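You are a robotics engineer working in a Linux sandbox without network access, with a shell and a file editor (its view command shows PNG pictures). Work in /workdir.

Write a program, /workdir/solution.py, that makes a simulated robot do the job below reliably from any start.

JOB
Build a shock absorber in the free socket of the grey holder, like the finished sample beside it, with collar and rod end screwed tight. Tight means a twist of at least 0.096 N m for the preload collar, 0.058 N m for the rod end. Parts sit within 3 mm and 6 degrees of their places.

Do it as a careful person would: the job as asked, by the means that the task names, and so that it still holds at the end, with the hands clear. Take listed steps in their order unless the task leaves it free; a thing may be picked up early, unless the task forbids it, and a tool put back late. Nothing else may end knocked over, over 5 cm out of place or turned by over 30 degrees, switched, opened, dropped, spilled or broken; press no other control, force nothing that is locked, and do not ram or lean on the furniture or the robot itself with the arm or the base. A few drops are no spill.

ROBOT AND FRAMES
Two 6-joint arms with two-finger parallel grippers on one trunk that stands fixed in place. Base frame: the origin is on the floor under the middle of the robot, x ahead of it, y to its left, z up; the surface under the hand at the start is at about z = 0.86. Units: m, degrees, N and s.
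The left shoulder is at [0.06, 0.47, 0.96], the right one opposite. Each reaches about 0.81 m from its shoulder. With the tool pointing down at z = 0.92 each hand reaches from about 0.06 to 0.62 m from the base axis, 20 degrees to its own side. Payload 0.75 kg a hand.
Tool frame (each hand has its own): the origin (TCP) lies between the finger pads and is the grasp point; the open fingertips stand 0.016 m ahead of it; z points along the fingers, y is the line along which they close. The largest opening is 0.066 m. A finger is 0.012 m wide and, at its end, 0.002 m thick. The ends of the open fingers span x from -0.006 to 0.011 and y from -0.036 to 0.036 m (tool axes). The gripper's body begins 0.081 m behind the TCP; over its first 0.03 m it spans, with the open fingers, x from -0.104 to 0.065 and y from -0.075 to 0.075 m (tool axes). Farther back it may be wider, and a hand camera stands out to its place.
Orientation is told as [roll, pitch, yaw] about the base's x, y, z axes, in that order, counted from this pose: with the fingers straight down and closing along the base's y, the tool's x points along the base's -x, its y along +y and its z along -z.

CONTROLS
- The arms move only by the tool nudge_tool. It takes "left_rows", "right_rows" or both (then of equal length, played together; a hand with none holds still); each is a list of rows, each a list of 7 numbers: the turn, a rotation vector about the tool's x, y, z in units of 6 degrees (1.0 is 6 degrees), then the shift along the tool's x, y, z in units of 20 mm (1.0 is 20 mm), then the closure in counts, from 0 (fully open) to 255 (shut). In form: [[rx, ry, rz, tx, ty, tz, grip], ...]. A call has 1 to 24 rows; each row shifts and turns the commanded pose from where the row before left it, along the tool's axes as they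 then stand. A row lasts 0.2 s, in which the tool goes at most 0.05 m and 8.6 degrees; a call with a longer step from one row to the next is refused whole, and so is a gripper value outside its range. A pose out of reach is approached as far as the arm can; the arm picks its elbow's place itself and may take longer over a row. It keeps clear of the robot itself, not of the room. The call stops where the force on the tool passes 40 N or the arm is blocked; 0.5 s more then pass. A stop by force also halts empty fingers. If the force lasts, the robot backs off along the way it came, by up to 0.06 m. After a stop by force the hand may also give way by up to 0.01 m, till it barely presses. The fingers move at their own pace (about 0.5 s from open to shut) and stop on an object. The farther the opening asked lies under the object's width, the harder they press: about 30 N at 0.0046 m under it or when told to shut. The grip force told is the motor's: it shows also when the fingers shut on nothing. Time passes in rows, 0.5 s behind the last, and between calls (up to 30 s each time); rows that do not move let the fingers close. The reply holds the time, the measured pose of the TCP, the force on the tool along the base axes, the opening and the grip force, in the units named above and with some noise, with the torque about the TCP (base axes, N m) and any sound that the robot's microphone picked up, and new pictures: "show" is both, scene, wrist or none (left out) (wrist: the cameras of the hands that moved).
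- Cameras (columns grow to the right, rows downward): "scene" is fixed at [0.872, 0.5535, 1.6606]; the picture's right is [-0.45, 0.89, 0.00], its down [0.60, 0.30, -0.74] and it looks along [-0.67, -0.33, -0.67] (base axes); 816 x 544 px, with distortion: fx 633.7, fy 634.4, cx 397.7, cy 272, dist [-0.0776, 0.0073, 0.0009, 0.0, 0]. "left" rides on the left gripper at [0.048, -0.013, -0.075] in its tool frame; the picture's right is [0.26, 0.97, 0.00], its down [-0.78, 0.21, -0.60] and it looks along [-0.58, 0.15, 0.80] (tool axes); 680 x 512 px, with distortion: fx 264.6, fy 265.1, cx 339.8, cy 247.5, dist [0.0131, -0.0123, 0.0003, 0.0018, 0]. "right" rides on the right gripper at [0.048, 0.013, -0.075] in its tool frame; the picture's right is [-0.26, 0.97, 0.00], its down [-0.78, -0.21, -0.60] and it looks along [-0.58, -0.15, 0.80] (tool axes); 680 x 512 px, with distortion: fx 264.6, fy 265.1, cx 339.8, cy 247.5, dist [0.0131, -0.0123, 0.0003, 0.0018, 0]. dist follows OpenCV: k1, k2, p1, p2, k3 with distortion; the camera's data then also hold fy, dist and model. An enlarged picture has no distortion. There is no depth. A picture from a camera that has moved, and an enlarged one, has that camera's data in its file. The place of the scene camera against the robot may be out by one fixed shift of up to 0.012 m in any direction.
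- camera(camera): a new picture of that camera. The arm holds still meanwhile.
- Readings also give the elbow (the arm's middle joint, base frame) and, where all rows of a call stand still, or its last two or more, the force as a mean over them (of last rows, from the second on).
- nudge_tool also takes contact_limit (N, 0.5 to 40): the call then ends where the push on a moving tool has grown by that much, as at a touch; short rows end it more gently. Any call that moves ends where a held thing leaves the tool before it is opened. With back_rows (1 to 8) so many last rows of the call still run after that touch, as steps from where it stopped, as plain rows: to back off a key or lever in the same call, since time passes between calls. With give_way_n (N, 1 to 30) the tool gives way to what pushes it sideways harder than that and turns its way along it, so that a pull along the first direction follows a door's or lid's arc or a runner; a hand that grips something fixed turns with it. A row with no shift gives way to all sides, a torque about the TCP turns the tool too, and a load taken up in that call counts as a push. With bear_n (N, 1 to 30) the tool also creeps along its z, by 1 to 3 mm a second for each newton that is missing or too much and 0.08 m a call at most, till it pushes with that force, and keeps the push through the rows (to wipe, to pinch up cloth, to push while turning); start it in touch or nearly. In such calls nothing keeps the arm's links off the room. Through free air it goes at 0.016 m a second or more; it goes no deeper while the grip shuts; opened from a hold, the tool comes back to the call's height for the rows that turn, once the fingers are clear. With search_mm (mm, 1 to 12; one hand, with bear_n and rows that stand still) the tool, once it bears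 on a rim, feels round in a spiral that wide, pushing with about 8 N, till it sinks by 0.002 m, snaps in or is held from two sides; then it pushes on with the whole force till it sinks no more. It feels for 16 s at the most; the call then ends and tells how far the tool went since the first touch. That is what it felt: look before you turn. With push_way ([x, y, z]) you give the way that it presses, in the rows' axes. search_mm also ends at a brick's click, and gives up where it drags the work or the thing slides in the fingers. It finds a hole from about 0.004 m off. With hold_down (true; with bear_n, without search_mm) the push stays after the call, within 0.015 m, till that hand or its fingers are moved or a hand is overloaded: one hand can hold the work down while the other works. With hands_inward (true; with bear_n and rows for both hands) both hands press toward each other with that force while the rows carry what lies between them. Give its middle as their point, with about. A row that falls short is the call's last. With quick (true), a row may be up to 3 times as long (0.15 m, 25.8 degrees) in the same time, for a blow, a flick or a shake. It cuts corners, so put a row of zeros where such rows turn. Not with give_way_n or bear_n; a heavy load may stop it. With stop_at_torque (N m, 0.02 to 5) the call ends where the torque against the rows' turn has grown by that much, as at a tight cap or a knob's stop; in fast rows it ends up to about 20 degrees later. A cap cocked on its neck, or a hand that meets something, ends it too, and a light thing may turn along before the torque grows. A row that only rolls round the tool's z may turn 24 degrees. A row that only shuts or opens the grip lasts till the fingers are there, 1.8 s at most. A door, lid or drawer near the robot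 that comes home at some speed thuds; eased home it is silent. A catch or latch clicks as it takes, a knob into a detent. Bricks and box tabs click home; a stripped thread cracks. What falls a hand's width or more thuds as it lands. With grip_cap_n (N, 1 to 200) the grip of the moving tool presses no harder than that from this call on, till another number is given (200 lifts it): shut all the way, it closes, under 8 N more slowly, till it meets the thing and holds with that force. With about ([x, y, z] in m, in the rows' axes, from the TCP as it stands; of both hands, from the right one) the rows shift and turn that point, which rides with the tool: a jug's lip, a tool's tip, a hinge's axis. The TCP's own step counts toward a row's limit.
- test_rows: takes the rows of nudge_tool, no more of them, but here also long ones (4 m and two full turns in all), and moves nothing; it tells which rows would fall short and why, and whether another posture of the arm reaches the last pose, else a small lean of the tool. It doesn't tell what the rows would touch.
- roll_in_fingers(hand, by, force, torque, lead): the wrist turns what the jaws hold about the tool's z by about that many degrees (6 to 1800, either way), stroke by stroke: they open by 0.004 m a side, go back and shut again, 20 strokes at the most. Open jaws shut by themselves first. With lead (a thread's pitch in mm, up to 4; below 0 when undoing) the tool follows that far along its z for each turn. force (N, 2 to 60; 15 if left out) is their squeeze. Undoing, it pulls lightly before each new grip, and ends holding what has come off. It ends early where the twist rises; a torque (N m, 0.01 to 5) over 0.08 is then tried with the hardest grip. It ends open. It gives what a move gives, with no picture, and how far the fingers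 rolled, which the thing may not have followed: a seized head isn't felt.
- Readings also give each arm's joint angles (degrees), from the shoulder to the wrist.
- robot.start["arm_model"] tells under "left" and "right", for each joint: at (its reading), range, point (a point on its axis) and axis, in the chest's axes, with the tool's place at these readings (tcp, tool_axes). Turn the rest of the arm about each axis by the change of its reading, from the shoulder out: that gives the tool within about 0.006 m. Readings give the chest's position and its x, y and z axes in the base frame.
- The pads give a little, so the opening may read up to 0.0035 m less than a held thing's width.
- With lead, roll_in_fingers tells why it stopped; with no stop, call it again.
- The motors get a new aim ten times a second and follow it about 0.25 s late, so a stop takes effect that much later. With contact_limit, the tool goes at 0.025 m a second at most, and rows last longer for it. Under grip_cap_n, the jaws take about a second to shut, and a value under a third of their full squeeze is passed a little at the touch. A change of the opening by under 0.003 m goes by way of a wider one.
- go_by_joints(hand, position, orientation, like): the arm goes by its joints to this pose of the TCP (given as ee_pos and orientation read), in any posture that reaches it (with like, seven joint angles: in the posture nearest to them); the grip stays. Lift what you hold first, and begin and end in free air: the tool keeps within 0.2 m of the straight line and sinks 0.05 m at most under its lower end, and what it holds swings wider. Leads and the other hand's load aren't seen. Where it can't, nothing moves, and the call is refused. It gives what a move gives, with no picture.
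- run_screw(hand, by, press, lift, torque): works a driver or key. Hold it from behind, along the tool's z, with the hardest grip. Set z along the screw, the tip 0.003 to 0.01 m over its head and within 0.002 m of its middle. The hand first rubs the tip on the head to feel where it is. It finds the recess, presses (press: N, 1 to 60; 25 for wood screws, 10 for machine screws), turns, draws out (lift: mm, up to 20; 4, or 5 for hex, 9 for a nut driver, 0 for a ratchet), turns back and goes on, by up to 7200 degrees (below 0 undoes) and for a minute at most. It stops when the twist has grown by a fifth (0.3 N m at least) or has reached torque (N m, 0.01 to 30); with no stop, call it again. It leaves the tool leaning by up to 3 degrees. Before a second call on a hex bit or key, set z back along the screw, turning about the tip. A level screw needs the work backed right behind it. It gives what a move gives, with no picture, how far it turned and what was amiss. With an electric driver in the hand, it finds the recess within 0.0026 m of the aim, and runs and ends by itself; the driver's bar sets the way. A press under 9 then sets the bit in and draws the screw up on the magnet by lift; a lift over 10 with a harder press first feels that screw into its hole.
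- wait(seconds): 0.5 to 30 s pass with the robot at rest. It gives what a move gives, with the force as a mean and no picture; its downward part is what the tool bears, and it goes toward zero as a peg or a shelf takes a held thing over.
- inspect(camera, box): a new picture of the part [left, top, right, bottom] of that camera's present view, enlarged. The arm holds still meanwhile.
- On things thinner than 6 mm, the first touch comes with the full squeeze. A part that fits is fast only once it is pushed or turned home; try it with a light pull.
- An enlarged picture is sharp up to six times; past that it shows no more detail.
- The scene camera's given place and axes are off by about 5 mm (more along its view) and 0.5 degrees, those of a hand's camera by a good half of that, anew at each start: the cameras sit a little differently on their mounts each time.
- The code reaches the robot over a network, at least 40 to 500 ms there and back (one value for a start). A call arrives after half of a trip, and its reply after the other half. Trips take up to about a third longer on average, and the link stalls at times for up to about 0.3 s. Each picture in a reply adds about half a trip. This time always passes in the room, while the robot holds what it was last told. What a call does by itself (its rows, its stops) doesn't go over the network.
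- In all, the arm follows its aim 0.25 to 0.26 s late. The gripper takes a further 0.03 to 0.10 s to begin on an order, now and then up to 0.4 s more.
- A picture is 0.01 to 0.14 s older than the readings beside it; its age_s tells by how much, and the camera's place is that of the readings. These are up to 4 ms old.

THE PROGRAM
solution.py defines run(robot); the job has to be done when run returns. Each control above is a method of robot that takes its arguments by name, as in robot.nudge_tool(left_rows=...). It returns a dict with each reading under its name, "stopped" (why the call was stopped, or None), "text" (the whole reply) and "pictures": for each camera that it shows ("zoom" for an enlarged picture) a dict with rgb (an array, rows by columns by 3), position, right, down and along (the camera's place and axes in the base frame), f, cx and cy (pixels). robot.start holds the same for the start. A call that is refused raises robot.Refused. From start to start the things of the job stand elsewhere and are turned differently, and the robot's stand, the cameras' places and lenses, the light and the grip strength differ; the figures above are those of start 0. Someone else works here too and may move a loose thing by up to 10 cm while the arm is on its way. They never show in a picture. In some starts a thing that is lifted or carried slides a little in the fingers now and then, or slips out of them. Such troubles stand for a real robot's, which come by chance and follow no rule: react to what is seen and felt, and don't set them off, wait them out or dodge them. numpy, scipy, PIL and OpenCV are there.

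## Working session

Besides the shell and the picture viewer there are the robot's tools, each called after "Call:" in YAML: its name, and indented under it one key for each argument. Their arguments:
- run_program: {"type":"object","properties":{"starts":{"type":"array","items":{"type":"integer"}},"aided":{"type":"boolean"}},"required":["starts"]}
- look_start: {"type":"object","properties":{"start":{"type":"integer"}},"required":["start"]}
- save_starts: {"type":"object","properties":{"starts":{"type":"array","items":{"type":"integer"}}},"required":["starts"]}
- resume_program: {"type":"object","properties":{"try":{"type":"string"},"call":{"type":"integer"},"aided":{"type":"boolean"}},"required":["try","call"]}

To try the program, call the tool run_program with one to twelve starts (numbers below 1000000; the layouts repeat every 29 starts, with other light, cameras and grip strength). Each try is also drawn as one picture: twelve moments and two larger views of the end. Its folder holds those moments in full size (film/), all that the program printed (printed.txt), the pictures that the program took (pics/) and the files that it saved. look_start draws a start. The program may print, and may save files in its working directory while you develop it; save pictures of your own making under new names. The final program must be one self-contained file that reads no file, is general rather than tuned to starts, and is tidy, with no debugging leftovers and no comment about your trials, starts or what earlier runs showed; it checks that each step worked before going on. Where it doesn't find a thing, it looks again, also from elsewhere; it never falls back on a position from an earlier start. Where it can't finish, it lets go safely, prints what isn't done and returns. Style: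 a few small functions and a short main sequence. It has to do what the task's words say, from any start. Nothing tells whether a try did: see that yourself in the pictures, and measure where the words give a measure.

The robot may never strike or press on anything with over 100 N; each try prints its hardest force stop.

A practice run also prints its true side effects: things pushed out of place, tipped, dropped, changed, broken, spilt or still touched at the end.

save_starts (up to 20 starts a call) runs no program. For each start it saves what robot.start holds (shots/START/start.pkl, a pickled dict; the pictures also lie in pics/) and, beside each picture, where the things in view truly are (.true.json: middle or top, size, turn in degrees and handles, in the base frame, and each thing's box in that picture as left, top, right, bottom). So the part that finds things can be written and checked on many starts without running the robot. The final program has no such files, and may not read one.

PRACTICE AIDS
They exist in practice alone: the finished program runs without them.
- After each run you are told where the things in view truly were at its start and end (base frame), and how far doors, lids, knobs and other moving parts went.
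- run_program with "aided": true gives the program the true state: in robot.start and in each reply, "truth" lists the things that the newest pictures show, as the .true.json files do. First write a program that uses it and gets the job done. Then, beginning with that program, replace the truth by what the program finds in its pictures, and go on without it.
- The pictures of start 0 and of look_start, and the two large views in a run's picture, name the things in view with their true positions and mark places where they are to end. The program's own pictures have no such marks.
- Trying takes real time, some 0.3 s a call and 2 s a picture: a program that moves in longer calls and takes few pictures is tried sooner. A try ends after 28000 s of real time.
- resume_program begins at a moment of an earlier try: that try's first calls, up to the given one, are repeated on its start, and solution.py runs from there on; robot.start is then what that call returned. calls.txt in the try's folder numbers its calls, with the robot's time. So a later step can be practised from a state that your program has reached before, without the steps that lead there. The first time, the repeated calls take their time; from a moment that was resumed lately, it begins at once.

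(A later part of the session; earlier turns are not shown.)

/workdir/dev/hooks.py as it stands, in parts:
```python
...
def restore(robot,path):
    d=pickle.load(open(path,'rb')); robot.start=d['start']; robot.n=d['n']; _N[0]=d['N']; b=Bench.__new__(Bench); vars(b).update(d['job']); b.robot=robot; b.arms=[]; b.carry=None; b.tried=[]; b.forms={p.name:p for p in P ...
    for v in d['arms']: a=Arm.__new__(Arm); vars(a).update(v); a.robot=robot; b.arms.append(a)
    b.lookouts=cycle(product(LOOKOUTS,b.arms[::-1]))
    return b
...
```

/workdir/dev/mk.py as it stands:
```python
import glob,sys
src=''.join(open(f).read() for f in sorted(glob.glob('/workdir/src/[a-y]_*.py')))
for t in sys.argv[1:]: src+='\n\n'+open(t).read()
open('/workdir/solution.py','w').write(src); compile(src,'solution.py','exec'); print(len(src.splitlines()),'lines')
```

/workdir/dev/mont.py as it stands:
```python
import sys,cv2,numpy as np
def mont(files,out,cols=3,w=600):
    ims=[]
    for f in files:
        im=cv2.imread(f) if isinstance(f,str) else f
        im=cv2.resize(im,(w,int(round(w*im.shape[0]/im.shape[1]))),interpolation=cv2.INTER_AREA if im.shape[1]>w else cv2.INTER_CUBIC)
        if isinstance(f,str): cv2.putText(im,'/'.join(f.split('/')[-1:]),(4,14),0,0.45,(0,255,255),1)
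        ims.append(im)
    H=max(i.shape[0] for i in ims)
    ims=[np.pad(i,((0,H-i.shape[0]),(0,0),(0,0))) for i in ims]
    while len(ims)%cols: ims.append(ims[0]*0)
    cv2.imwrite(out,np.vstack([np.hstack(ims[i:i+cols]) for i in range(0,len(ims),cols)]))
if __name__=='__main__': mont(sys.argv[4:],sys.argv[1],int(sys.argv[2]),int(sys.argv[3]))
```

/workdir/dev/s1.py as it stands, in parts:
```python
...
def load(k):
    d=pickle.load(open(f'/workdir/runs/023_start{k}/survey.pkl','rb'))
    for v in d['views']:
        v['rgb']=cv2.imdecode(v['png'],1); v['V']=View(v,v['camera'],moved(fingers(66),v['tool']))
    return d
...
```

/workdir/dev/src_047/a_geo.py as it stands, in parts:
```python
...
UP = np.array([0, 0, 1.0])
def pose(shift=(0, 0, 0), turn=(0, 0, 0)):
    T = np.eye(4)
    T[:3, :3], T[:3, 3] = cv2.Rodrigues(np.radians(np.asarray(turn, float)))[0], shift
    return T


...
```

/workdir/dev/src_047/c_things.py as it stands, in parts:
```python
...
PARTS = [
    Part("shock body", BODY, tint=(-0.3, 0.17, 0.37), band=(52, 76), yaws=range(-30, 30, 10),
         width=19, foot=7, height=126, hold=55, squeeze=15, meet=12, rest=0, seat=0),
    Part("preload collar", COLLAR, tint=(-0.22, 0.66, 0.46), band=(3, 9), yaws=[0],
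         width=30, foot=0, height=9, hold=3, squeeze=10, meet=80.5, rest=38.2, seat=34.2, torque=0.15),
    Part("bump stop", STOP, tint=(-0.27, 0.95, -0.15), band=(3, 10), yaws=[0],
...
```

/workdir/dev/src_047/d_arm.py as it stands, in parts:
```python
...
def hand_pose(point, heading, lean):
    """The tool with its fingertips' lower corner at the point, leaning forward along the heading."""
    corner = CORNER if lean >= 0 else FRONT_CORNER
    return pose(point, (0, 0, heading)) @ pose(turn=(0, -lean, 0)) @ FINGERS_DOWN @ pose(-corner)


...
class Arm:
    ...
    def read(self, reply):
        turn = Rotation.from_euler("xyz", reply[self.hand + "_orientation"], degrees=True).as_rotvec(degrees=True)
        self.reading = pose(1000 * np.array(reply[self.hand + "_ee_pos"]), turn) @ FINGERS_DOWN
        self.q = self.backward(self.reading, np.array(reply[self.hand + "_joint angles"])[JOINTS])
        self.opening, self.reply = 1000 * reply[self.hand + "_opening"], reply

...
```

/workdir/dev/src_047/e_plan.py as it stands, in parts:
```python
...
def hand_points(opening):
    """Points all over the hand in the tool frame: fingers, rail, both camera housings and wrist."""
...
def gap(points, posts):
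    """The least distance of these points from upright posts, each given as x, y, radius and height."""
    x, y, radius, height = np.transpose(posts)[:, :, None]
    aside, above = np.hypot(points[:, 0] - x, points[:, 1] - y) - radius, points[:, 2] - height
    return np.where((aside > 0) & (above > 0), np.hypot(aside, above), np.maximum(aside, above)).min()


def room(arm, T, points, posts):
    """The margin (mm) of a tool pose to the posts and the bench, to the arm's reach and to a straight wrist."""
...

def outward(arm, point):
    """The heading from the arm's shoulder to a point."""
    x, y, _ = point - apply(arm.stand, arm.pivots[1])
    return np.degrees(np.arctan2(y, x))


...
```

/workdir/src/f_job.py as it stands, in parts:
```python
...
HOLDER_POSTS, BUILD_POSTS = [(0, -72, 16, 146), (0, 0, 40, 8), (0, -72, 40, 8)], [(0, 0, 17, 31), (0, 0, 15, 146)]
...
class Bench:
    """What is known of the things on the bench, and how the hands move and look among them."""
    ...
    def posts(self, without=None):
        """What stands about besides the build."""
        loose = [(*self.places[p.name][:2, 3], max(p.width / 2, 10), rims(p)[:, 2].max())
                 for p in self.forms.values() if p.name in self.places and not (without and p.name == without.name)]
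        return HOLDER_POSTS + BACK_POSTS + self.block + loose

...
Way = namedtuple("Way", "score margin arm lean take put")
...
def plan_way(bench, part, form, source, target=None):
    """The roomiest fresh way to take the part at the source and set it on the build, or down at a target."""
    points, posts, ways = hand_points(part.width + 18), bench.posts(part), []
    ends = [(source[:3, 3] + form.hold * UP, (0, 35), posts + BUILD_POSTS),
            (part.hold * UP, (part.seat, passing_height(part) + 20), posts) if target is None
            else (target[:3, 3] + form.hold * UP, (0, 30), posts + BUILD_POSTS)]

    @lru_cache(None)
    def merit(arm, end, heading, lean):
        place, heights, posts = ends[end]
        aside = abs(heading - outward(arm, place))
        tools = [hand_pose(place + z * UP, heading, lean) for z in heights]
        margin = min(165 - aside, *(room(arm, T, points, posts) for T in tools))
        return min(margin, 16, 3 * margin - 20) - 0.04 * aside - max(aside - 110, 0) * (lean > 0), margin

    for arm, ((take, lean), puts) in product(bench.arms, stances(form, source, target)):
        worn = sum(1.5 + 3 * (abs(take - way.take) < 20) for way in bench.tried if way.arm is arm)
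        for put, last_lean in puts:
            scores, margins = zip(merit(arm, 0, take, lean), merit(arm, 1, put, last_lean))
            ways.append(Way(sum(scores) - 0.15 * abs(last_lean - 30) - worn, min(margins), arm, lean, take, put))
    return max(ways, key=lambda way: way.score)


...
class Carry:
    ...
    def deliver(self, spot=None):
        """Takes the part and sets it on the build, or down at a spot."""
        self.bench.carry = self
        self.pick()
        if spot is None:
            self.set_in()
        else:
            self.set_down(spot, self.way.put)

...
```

View /workdir/runs/047_start226/film.png

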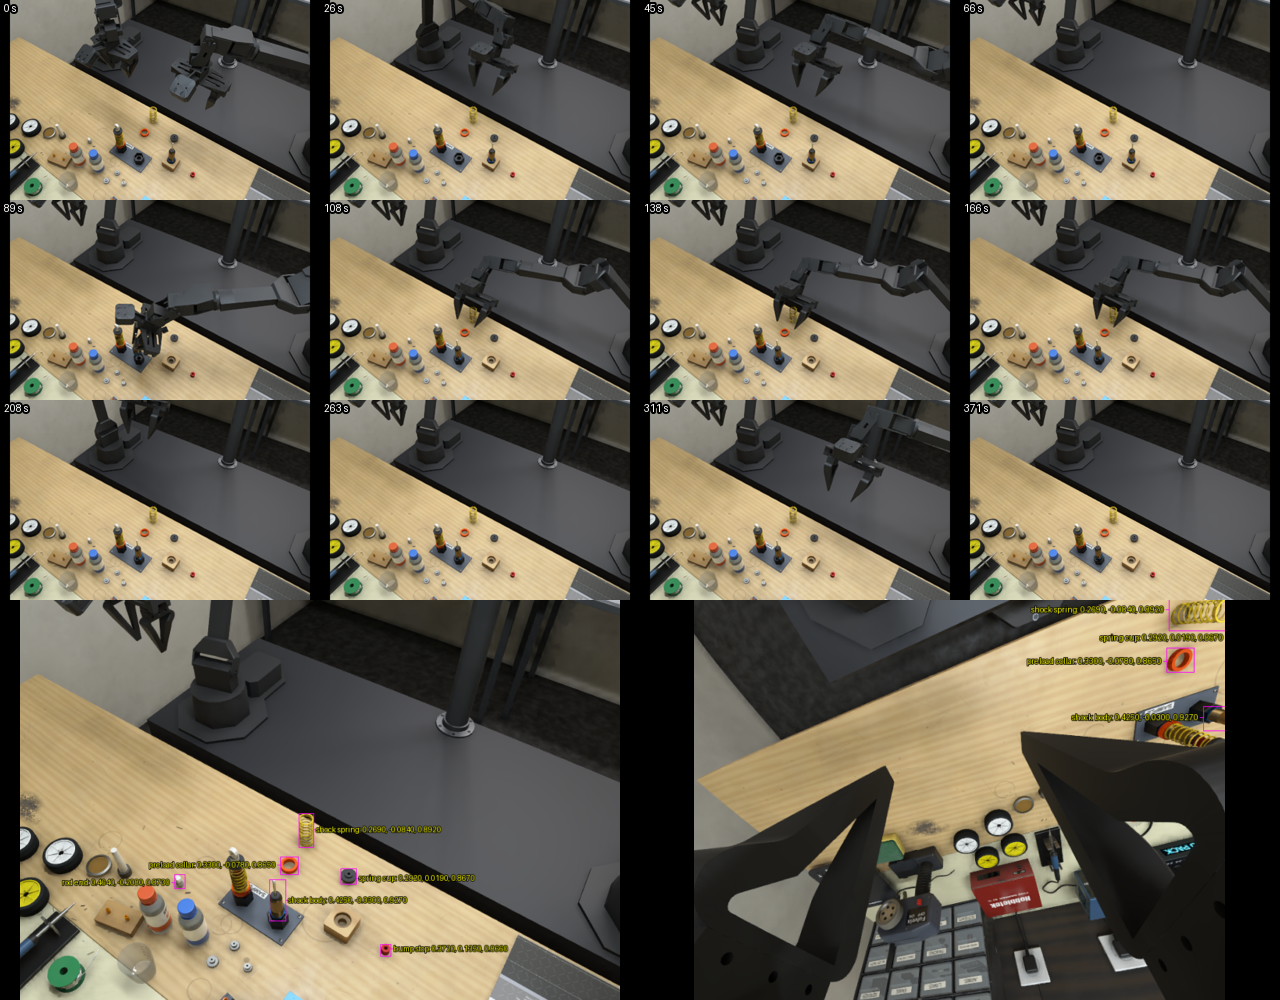

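```bash
cd /workdir; python3 - <<'E'
import cv2,numpy as np
ims=[cv2.resize(cv2.imread(f'runs/047_start226/pics/{n:03d}_zoom.png'),(453,341)) for n in (95,96,121,122,145,146)]
cv2.imwrite('view/a.png',np.vstack([np.hstack(ims[:3]),np.hstack(ims[3:])]))
E
grep -n "" runs/044_start197/log.txt | sed -n '/before_collar/,+22p' | cut -c1-200; cat dev/show.py
```

```text
124:== saved before_collar at call 73 real 210 cpu 13
125:plan_way --- preload collar tilt 0 left lean 45 take 5 put -65 margin 10 score 21 [array([-94. , -47.3,   1.8])]
126:route 13 rows least room 19 ends 19 19
127:travel err [ 0.9 -0.3  1.2] l n=74 t=113 corner [-110.   -49.2   39.2] F [-0.2, -1.2, 2.7] open 66.1 q [ 78  51  47 -44  81  92]
128:  fit058 find COLLAR 0.49 off [ 0.1 -0.6 -0.1  0.  -0.   4.4] at [-93.8 -47.9  -0.1]
129:  fit059 find COLLAR 0.47 off [ 0.7 -0.8 -0.2  0.2 -0.  -2.9] at [-93.3 -48.1  -0.2]
130:  fit060 find COLLAR 0.62 off [ 0.   0.1  0.3 -0.1 -0.1  0.1] at [-93.9 -47.7   0.2]
131:sink False err [ 0.1 -2.2  4.6] l n=81 t=119 corner [-93.3 -49.9   7.8] F [-3.3, 7.9, 7.4] open 48.1 q [ 76  54  48 -46  77  94]
132:settle err [-0.7 -0.1  4.4]
133:  fit061 check COLLAR 0.47 off [-0.3  0.2  0.6 -0.9 -0.4  2.9] at [-92.6 -45.8  34.1]
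134:  fit062 check COLLAR 0.58 off [-0.5  0.3 -2.4  0.2  0.4 -2. ] at [-92.9 -45.7  34.1]
135:  fit063 check COLLAR 0.15 off [ 1.1  1.2 -0.8  1.6 -0.6  4.4] at [-91.4 -44.7  13.7]
136:  fit064 check COLLAR 0.43 off [-5.3  1.4  6.4  0.9  3.7  0.5] at [-101.2  -45.6   42.9]
137:check held [  14.9    0.4   20.3    1.3 -132.8    0. ] open 29.2
138:route 20 rows least room 1 ends 1 30
139:travel err [-1.   1.8  2.3] l n=90 t=134 corner [-25.8  55.6 155.7] F [-3.8, 6.2, -0.6] open 29.0 q [ 46  13  91  28  36 -34]
140:  fit065 check COLLAR 0.85 off [-0.2  0.4 -0.9 -0.3 -1.8  1.9] at [-25.4  56.4 147.7]
141:check held [  15.7    0.8   20.8   -1.1 -134.7    0.6] open 29.0
142:  fit066 sight HOLDER 0.80 off [-0.7 -0.9 -0.2  0.2  0.2 -0.2] at [-0.7 -0.9 -0.2]
143:learn left offsets [-0.  -0.1 -0.4 -1.6 -2.  -1.4] origin [436.3 -26.1 860.9   0.1   0.1  -0.2]
144:  fit067 check COLLAR 0.87 off [-0.  -0.1 -0.3 -0.1 -0.1 -0.9] at [  1.4  -0.8 137.3]
145:check held [  16.     0.7   21.    -0.1 -134.7    0.1] open 29.0
146:  fit068 find_axis BUILD 0.85 off [ 0.4  1.1  0.8 -0.   0.  -0. ] at [0.4 1.1 0.8]
from lib import *
ims=[]
for a in sys.argv[1:]:
    r,ns=a.split(':')
    for n in ns.split(','):
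        d=load_fit(glob.glob(f'/workdir/runs/*start{r}/fit{int(n):03d}.pkl')[-1] if '_' not in r else f'/workdir/runs/{r}/fit{int(n):03d}.pkl'); sh=[Piece(*p) for p in d['shape']] if d['shape'] else globals()[d['label']]
        im=crop(d['views'][0],sh,d['pose'],pad=60); cv2.putText(im,f"{r}:{n} {d['who']} {d['score']:.2f}",(5,20),0,0.6,(0,0,255),2); ims.append(im)
mont(ims,'/workdir/view/a.png',min(4,len(ims)),420)
```

View /workdir/view/a.png

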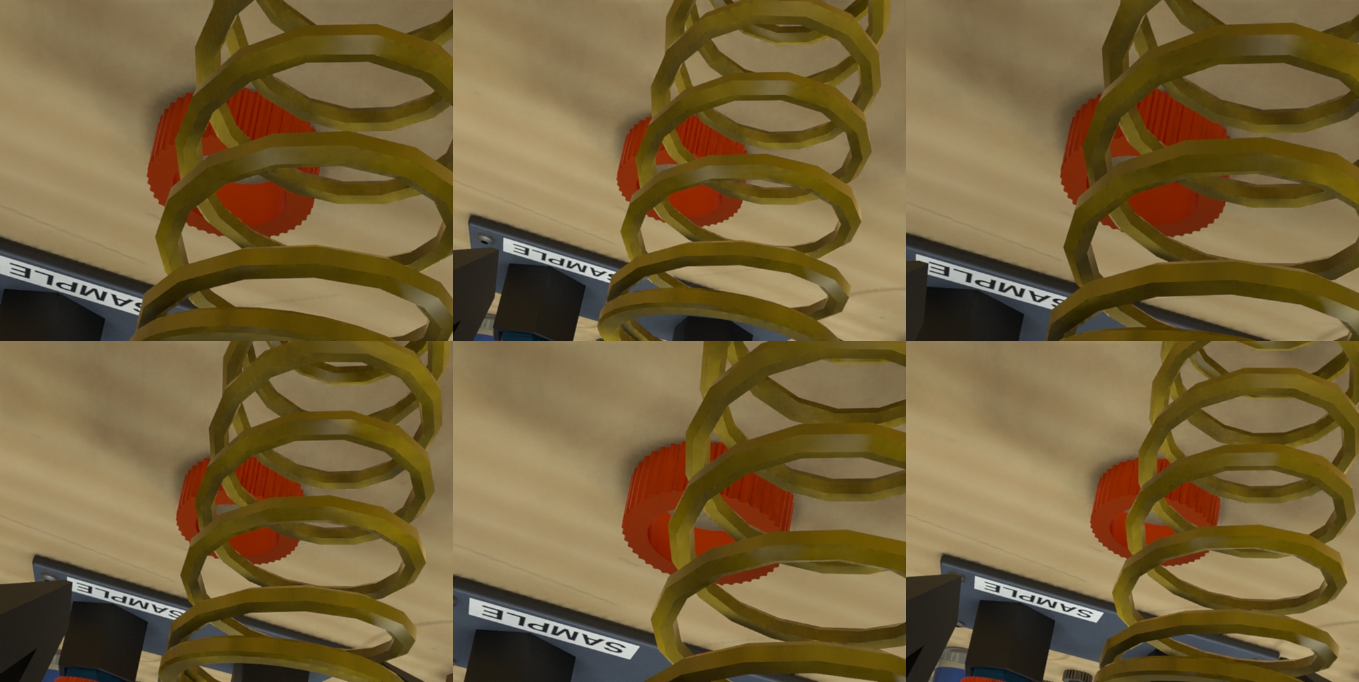

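```bash
cd /workdir; cat dev/mock.py | cut -c1-220; cat dev/lib.py | cut -c1-200; grep -n "tried\|mishap" src/*.py
```

```text
"""Smoke test: ideal arms, blank pictures, every fit returns what is expected."""
import sys,os,pickle,json,numpy as np,copy,time
k=sys.argv[1] if len(sys.argv)>1 else '3'
os.makedirs(f'/tmp/mock_start{k}',exist_ok=True); os.chdir(f'/tmp/mock_start{k}')
G={'__name__':'sol'}; exec(compile(open('/workdir/solution.py').read(),'solution.py','exec'),G); globals().update({k:v for k,v in G.items() if k not in('print','k','__name__')})
S=pickle.load(open(f'/workdir/shots/{k}/start.pkl','rb')); S['truth']=json.load(open(f'/workdir/shots/{k}/pics/000_scene.true.json'))['things']
G['_fit' if '_fit' in G else 'fit']=lambda view,shape,expected,start,spread,reach=8: Fit(expected,.8,np.diag([.1]*6)**2)
G['scan']=lambda view,shape,guesses,*a,**k: (guesses[len(guesses)//2] if shape is G['BODY'] and len(guesses)==6 else guesses[3] if shape is G['BODY'] else guesses[0],)*2
TR={x['name']:1000*np.array(x['centre']) for c in('scene','left','right') for x in json.load(open(f'/workdir/shots/{k}/pics/000_{c}.true.json'))['things']}
O=TR['shock body']+[50,-88,0]
def lp(view,part,area):
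    if part is G['SAMPLE_SPRING']: return np.array([(O+[0,-72,0])*[1,1,0]])
    return np.array([(TR[part.name]-O)*[1,1,0]])
G['likely_places']=lp
G['PARTS'][:]=[p._replace(rest=p.seat) for p in G['PARTS']]
class R:
    class Refused(Exception): pass
    def __init__(s):
        s.start=S; s.o={k:v for k,v in S.items() if k!='pictures'}; s.o['stopped']=None; s.o['text']=''; s.a={h:Arm(s,h) for h in('left','right')}; s.cmd={h:a.command for h,a in s.a.items()}; s.calls=0; s.turned=0
    def put(s,h,stopped=None):
        a=s.a[h]; q=a.backward(s.cmd[h],a.q); assert np.abs(a.forward(q)[0]-s.cmd[h]).max()<3,('out of reach',h,s.cmd[h]); q=q-a.sag(q); q=a.true=np.clip(getattr(a,'true',q),q-STICK,q+STICK); a.q=q; T=a.forward(q)[0]; a.
        j=np.zeros(7); j[JOINTS]=q; s.o.update({h+'_ee_pos':list(T[:3,3]/1000),h+'_orientation':list(Rotation.from_matrix((T@FINGERS_DOWN)[:3,:3]).as_euler('xyz',degrees=True)),h+'_joint angles':list(j),'stopped':stopped
        return dict(s.o)
    def nudge_tool(s,left_rows=None,right_rows=None,**o):
        h='left' if left_rows else 'right'; rows=np.array(left_rows or right_rows); assert 1<=len(rows)<=24 and np.isfinite(rows).all()
        for r in rows:
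            assert norm(r[:3])*6<=8.6 and norm(r[3:6])*20<=50 and 0<=r[6]<=255,r
            s.cmd[h]=s.cmd[h]@pose(r[3:6]*20,r[:3]*6); s.put(h); s.calls-=1
        s.o[h+'_opening']=max(.0659*(1-r[6]/255),getattr(s,'width',.024)); s.o['t']+=.2*len(rows)+.7
        s.turned=s.turned+1 if r[6]==255 else s.turned; s.o[h+'_moment']=[0,0,.3*(s.turned%16>12)]
        return s.put(h)
    def go_by_joints(s,hand,position,orientation,**o):
        s.cmd[hand]=pose(1000*np.array(position),Rotation.from_euler('xyz',orientation,degrees=True).as_rotvec(degrees=True))@FINGERS_DOWN; return s.put(hand)
    def inspect(s,camera,box):
        p=dict(S['pictures'][camera]); assert box[2]>box[0] and box[3]>box[1]
        if camera!='scene':
            T=s.a[camera].reading@s.a[camera].told_camera; p.update(position=T[:3,3]/1000,right=T[:3,0],down=T[:3,1],along=T[:3,2])
        s.calls+=1; return dict(s.o,pictures={'zoom':p},truth=S['truth'])
    def camera(s,camera): return dict(s.o,pictures={camera:s.inspect(camera,[0,0,1,1])['pictures']['zoom']})
    def wait(s,seconds): return dict(s.o)
r=R(); t=time.time()
try: G['run'](r)
finally: print('calls',r.calls,'robot time %.0f'%r.o['t'],'cpu %.0f'%(time.time()-t))
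import glob,pickle,json,sys,time
for f in sorted(glob.glob('/workdir/src/[a-y]_*.py')): exec(compile(open(f).read(),f,'exec'))
np.set_printoptions(suppress=True,linewidth=220,precision=2)
from mont import mont
def draw(view,items,k=1,raw=None):
    im=np.clip(view.rgb if raw is None else raw,0,255).astype(np.uint8)[...,::-1].copy()
    if k!=1: im=cv2.resize(im,None,fx=k,fy=k,interpolation=cv2.INTER_CUBIC)
    for (shape,T),col in zip(items,[(0,255,0),(255,0,255),(255,255,0),(0,0,255)]*3):
        for u in view.edges(shape,T)[0]: cv2.circle(im,tuple(np.round(((u+.5)*k-.5)*16).astype(int)),16,col,-1,cv2.LINE_AA,4)
    return im
def tool_pose(o,h):
    T=pose(1000*np.array(o[h+'_ee_pos'])); T[:3,:3]=Rotation.from_euler('xyz',o[h+'_orientation'],degrees=True).as_matrix()@np.diag([-1.,1,-1]); return T
def pic(png):
    j=json.load(open(png[:-4]+'.json')); j['rgb']=cv2.imread(png)[...,::-1].copy(); return j
def zooms(run): return sorted(glob.glob(f'/workdir/runs/{run}/pics/*_zoom.png'))
def load_fit(path):
    d=pickle.load(open(path,'rb')); vs=[]
    for v in d['views']:
        raw=cv2.imdecode(v['png'],1); V=View(dict(rgb=raw,f=v['f'],cx=v['cx'],cy=v['cy']),v['camera'],[Piece(*p) for p in v['screens']]); V.raw=raw; V.info=v; vs.append(V)
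    d['views']=vs; return d
def crop(view,shape,T,pad=25,size=420,dots=True):
    uv=view.pixels(apply(T,np.concatenate([p.edges[:,0] for p in shape]))); c=(uv.min(0)+uv.max(0))/2; r=(uv.max(0)-uv.min(0)).max()/2+pad; k=size/(2*r)
    M=np.array([[k,0,size/2-k*c[0]],[0,k,size/2-k*c[1]]]); im=cv2.warpAffine(np.clip(255*(view.raw/255.)**.7,0,255).astype(np.uint8)[...,::-1].copy(),M,(size,size),flags=cv2.INTER_CUBIC)
    if dots:
        for u in view.edges(shape,T)[0]: cv2.circle(im,tuple(np.round((M@np.r_[u,1])*16).astype(int)),20,(0,255,0),-1,cv2.LINE_AA,4)
    return im[::-1,::-1].copy()
src/f_job.py:24:        self.forms, self.carry, self.tried, self.mishap = {}, None, [], False
src/f_job.py:109:        """Looks closer where a view hints at the part, which after a mishap may also have fallen over."""
src/f_job.py:111:        for form in [part] + [fallen(part, *fall) for fall in FALLS.get(part.name, ()) if self.mishap]:
src/f_job.py:218:        worn = sum(1.5 + 3 * (abs(take - way.take) < 20) for way in bench.tried if way.arm is arm)
src/f_job.py:278:        self.bench.tried.append(self.way)
src/f_job.py:544:    bench.tried = []
src/f_job.py:565:            reason, bench.mishap = trouble, bench.mishap or bool(bench.tried)
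```

```bash
cd /workdir; python3 - <<'E'
def sub(path, pairs):
    s=open(path).read()
    for a,b in pairs:
        assert s.count(a)==1,(path,a,s.count(a))
        s=s.replace(a,b)
    open(path,'w').write(s)
sub('src/e_plan.py',[
('''def outward(arm, point):''','''def blocked(arm, T, point, posts):
    """How far (mm) the posts reach into the camera's sight of a point from a tool pose."""
    return max(4 - gap(np.linspace((T @ arm.told_camera)[:3, 3], point, 12), posts), 0)


def outward(arm, point):'''),
])
sub('src/f_job.py',[
("        self.forms, self.carry, self.tried, self.mishap = {}, None, [], False\n",
 "        self.forms, self.carry, self.tried, self.gripped, self.mishap = {}, None, [], False, False\n"),
('''"""The roomiest fresh way to take the part at the source and set it on the build, or down at a target."""
''','''"""The roomiest fresh way to see and take the part at the source and set it on the build, or at a target."""
    tried = [way for way, place in bench.tried if norm((place - source)[:2, 3]) < 15]
'''),
('''        return min(margin, 16, 3 * margin - 20) - 0.04 * aside - max(aside - 110, 0) * (lean > 0), margin
''','''        unseen = max(blocked(arm, T, place, posts) for T in tools) if end == 0 else 0
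        return min(margin, 16, 3 * margin - 20) - unseen - 0.04 * aside - max(aside - 110, 0) * (lean > 0), margin
'''),
("for way in bench.tried if way.arm is arm)","for way in tried if way.arm is arm)"),
('''        self.bench.carry = self
''','''        self.bench.carry = self
        self.bench.tried.append((self.way, self.source))
'''),
("        self.bench.tried.append(self.way)\n","        self.bench.gripped = True\n"),
("    bench.tried = []\n","    bench.tried, bench.gripped = [], False\n"),
("bench.mishap or bool(bench.tried)","bench.mishap or bench.gripped"),
])
E
cat > dev/w1.py <<'E'
from lib import *
import multiprocessing as mp
_blocked=blocked
def setup(k):
    S=pickle.load(open(f'/workdir/shots/{k}/start.pkl','rb'))
    TR={x['name']:x for c in('scene','left','right') for x in json.load(open(f'/workdir/shots/{k}/pics/000_{c}.true.json'))['things']}
    O=1000*np.array(TR['shock body']['centre'])+[50,-88,0]; O[2]=860
    class R: start=S
    b=Bench(R)
    for a in b.arms: a.stand=pose(-O)
    for p in PARTS: b.forms[p.name]=p; b.places[p.name]=pose((1000*np.array(TR[p.name]['centre'])-O)*[1,1,0])
    b.block=[(-50,88,29,26)]
    return b
def info(b,p,w):
    place=b.places[p.name][:3,3]+p.hold*UP
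    u=max(_blocked(w.arm,hand_pose(place+z*UP,w.take,w.lean),place,b.posts(p)+BUILD_POSTS) for z in(0,35))
    return f"{w.arm.hand[0]} lean{w.lean} take{w.take} put{w.put} m{w.margin:.0f} blk{u:.0f}",u
def one(k):
    global blocked
    b=setup(k); out=[]
    for p in PARTS:
        blocked=lambda *a:0; old=plan_way(b,p,p,b.places[p.name]); so,u=info(b,p,old)
        if u>0:
            blocked=_blocked; new=plan_way(b,p,p,b.places[p.name]); out.append(f"{k} {p.name}: {so}  ->  {info(b,p,new)[0]}")
        del b.places[p.name]
    return out
if __name__=='__main__':
    with mp.Pool(2) as P:
        for o in P.map(one,range(29)):
            for l in o: print(l)
E
cd dev; time OMP_NUM_THREADS=1 python3 w1.py
```

```text
0 bump stop: r lean15 take30 put0 m9 blk3  ->  r lean15 take30 put0 m9 blk3
real	1m16.906s
user	2m11.979s
sys	0m0.239s
```

```bash
cd /workdir/dev; cat > w2.py <<'E'
import w1
from w1 import *
b=setup(23); del b.places['shock body']; p=PARTS[1]
print({k:v[:2,3] for k,v in b.places.items()})
w=plan_way(b,p,p,b.places[p.name]); print(info(b,p,w),w.score)
w=Way(0,0,b.arms[0],45,5,-65); print(info(b,p,w))
place=b.places[p.name][:3,3]+p.hold*UP
for z in (0,35):
    T=hand_pose(place+z*UP,5,45); print((T@w.arm.told_camera)[:3,3], room(w.arm,T,hand_points(48),b.posts(p)+BUILD_POSTS))
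E
python3 w2.py; grep -h "plan_way --- preload" ../runs/0*_start{23,52,81,110,139,168,197}/log.txt 2>/dev/null
```

```text
{'preload collar': array([-95., -48.]), 'bump stop': array([-53., 165.]), 'shock spring': array([-156.,  -54.]), 'spring cup': array([-133.,   49.]), 'rod end': array([  39., -178.])}
('l lean45 take-85 put-40 m9 blk0', 0) 19.22206579641184
('l lean45 take5 put-65 m0 blk8', np.float64(8.17099678087075))
[-185.35  -69.3    40.16] 10.854199081893253
[-185.35  -69.3    75.16] 10.854199081893253
plan_way --- preload collar left lean 45 take 5 put -65 margin 10 ()
plan_way --- preload collar left lean 30 take -70 put -60 margin 16 ()
plan_way --- preload collar tilt 0 left lean 45 take 5 put -65 margin 10 score 21 [array([-94. , -47.3,   1.8])]
```

```bash
cd /workdir/dev; cat > w3.py <<'E'
import w1
from w1 import *
import lib
def one(job):
    k,seed=job; rng=np.random.default_rng(100*k+seed); b=setup(k); out=[]
    for a in b.arms: a.stand=pose(rng.normal(0,[7,4,2]))@a.stand
    for n in b.places: b.places[n]=pose([*rng.normal(0,1,2),0])@b.places[n]
    for p in PARTS:
        lib.blocked=lambda *a:0; old=plan_way(b,p,p,b.places[p.name]); so,u=info(b,p,old)
        if u>0:
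            lib.blocked=w1._blocked; new=plan_way(b,p,p,b.places[p.name]); out.append(f"{k} {p.name}: {so}  ->  {info(b,p,new)[0]}")
        del b.places[p.name]
    return out
if __name__=='__main__':
    with mp.Pool(2) as P:
        for o in P.map(one,[(k,s) for k in range(29) for s in range(2)]+[(23,s) for s in range(2,6)]):
            for l in o: print(l)
E
time OMP_NUM_THREADS=1 python3 w3.py
```

```text
0 bump stop: r lean15 take30 put0 m8 blk3  ->  r lean15 take30 put0 m8 blk3
0 bump stop: r lean15 take35 put0 m8 blk3  ->  r lean15 take35 put0 m8 blk3
17 bump stop: r lean35 take15 put10 m12 blk2  ->  r lean30 take20 put5 m11 blk0
23 preload collar: l lean45 take5 put-65 m10 blk9  ->  l lean45 take-85 put-65 m9 blk0
23 preload collar: l lean45 take5 put-65 m11 blk7  ->  l lean45 take-85 put-65 m8 blk0
23 preload collar: l lean45 take5 put-70 m11 blk7  ->  l lean45 take-85 put-70 m9 blk0
23 preload collar: l lean45 take5 put-65 m11 blk8  ->  l lean45 take-85 put-65 m9 blk0
23 preload collar: l lean40 take5 put-55 m10 blk8  ->  l lean45 take-85 put-65 m8 blk0
23 preload collar: l lean40 take5 put-55 m10 blk9  ->  l lean45 take-85 put-40 m9 blk0
real	2m19.866s
user	4m23.110s
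sys	0m0.158s
```

```bash
cd /workdir; sed -i 's/b.tried=\[\]; b.forms/b.tried=[]; b.gripped=False; b.forms/' dev/hooks.py; python3 dev/mk.py dev/hooks.py; (timeout 300 python3 dev/mock.py 23 | tail -4) & (timeout 300 python3 dev/mock.py 3 | tail -4); wait; grep -h "plan_way\|TROUBLE" /tmp/mock_start23/log.txt | cut -c1-140; grep -h "^route" /tmp/mock_start23/log.txt | awk '{print $6}' | sort -n | head -3 | tr '\n' ' '; python3 dev/mk.py; awk 'length>120' solution.py | wc -l; cp solution.py dev/final_048.py; rm -rf dev/src_048; cp -r src dev/src_048; diff dev/final_047.py solution.py; md5sum solution.py
```

```text
1387 lines
The preload collar is screwed home; the fingers felt a twist of 0.28 N m.
The rod end is screwed home; the fingers felt a twist of 0.00 N m.
The shock absorber is built.
calls 450 robot time 535 cpu 20
The preload collar is screwed home; the fingers felt a twist of 0.28 N m.
The rod end is screwed home; the fingers felt a twist of 0.00 N m.
The shock absorber is built.
calls 456 robot time 548 cpu 21
plan_way --- shock body tilt 0 left lean 30 take -55 put -55 margin 29 score 32 [array([-50.,  88.,   0.])]
plan_way --- preload collar tilt 0 left lean 45 take -85 put -40 margin 9 score 19 [array([-95., -48.,   0.])]
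plan_way --- bump stop tilt 0 left lean 30 take -40 put -55 margin 16 score 32 [array([-53., 165.,   0.])]
plan_way --- shock spring tilt 0 left lean 35 take -70 put -55 margin 29 score 31 [array([-156.,  -54., -180.])]
plan_way --- spring cup tilt 0 left lean 30 take -65 put -55 margin 20 score 32 [array([-133.,   49.,    0.])]
plan_way --- rod end tilt 0 right lean 30 take 25 put 50 margin 16 score 32 [array([  39., -178.,  -90.])]
5 5 10 1285 lines
0
636a637,641
> def blocked(arm, T, point, posts):
>     """How far (mm) the posts reach into the camera's sight of a point from a tool pose."""
>     return max(4 - gap(np.linspace((T @ arm.told_camera)[:3, 3], point, 12), posts), 0)
> 
> 
709c714
<         self.forms, self.carry, self.tried, self.mishap = {}, None, [], False
---
>         self.forms, self.carry, self.tried, self.gripped, self.mishap = {}, None, [], False, False
888c893,894
<     """The roomiest fresh way to take the part at the source and set it on the build, or down at a target."""
---
>     """The roomiest fresh way to see and take the part at the source and set it on the build, or at a target."""
>     tried = [way for way, place in bench.tried if norm((place - source)[:2, 3]) < 15]
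900c906,907
<         return min(margin, 16, 3 * margin - 20) - 0.04 * aside - max(aside - 110, 0) * (lean > 0), margin
---
>         unseen = max(blocked(arm, T, place, posts) for T in tools) if end == 0 else 0
>         return min(margin, 16, 3 * margin - 20) - unseen - 0.04 * aside - max(aside - 110, 0) * (lean > 0), margin
903c910
<         worn = sum(1.5 + 3 * (abs(take - way.take) < 20) for way in bench.tried if way.arm is arm)
---
>         worn = sum(1.5 + 3 * (abs(take - way.take) < 20) for way in tried if way.arm is arm)
924a932
>         self.bench.tried.append((self.way, self.source))
963c971
<         self.bench.tried.append(self.way)
---
>         self.bench.gripped = True
1229c1237
<     bench.tried = []
---
>     bench.tried, bench.gripped = [], False
1250c1258
<             reason, bench.mishap = trouble, bench.mishap or bool(bench.tried)
---
>             reason, bench.mishap = trouble, bench.mishap or bench.gripped
60470f49d50e914ea59654a297594387  solution.py
```

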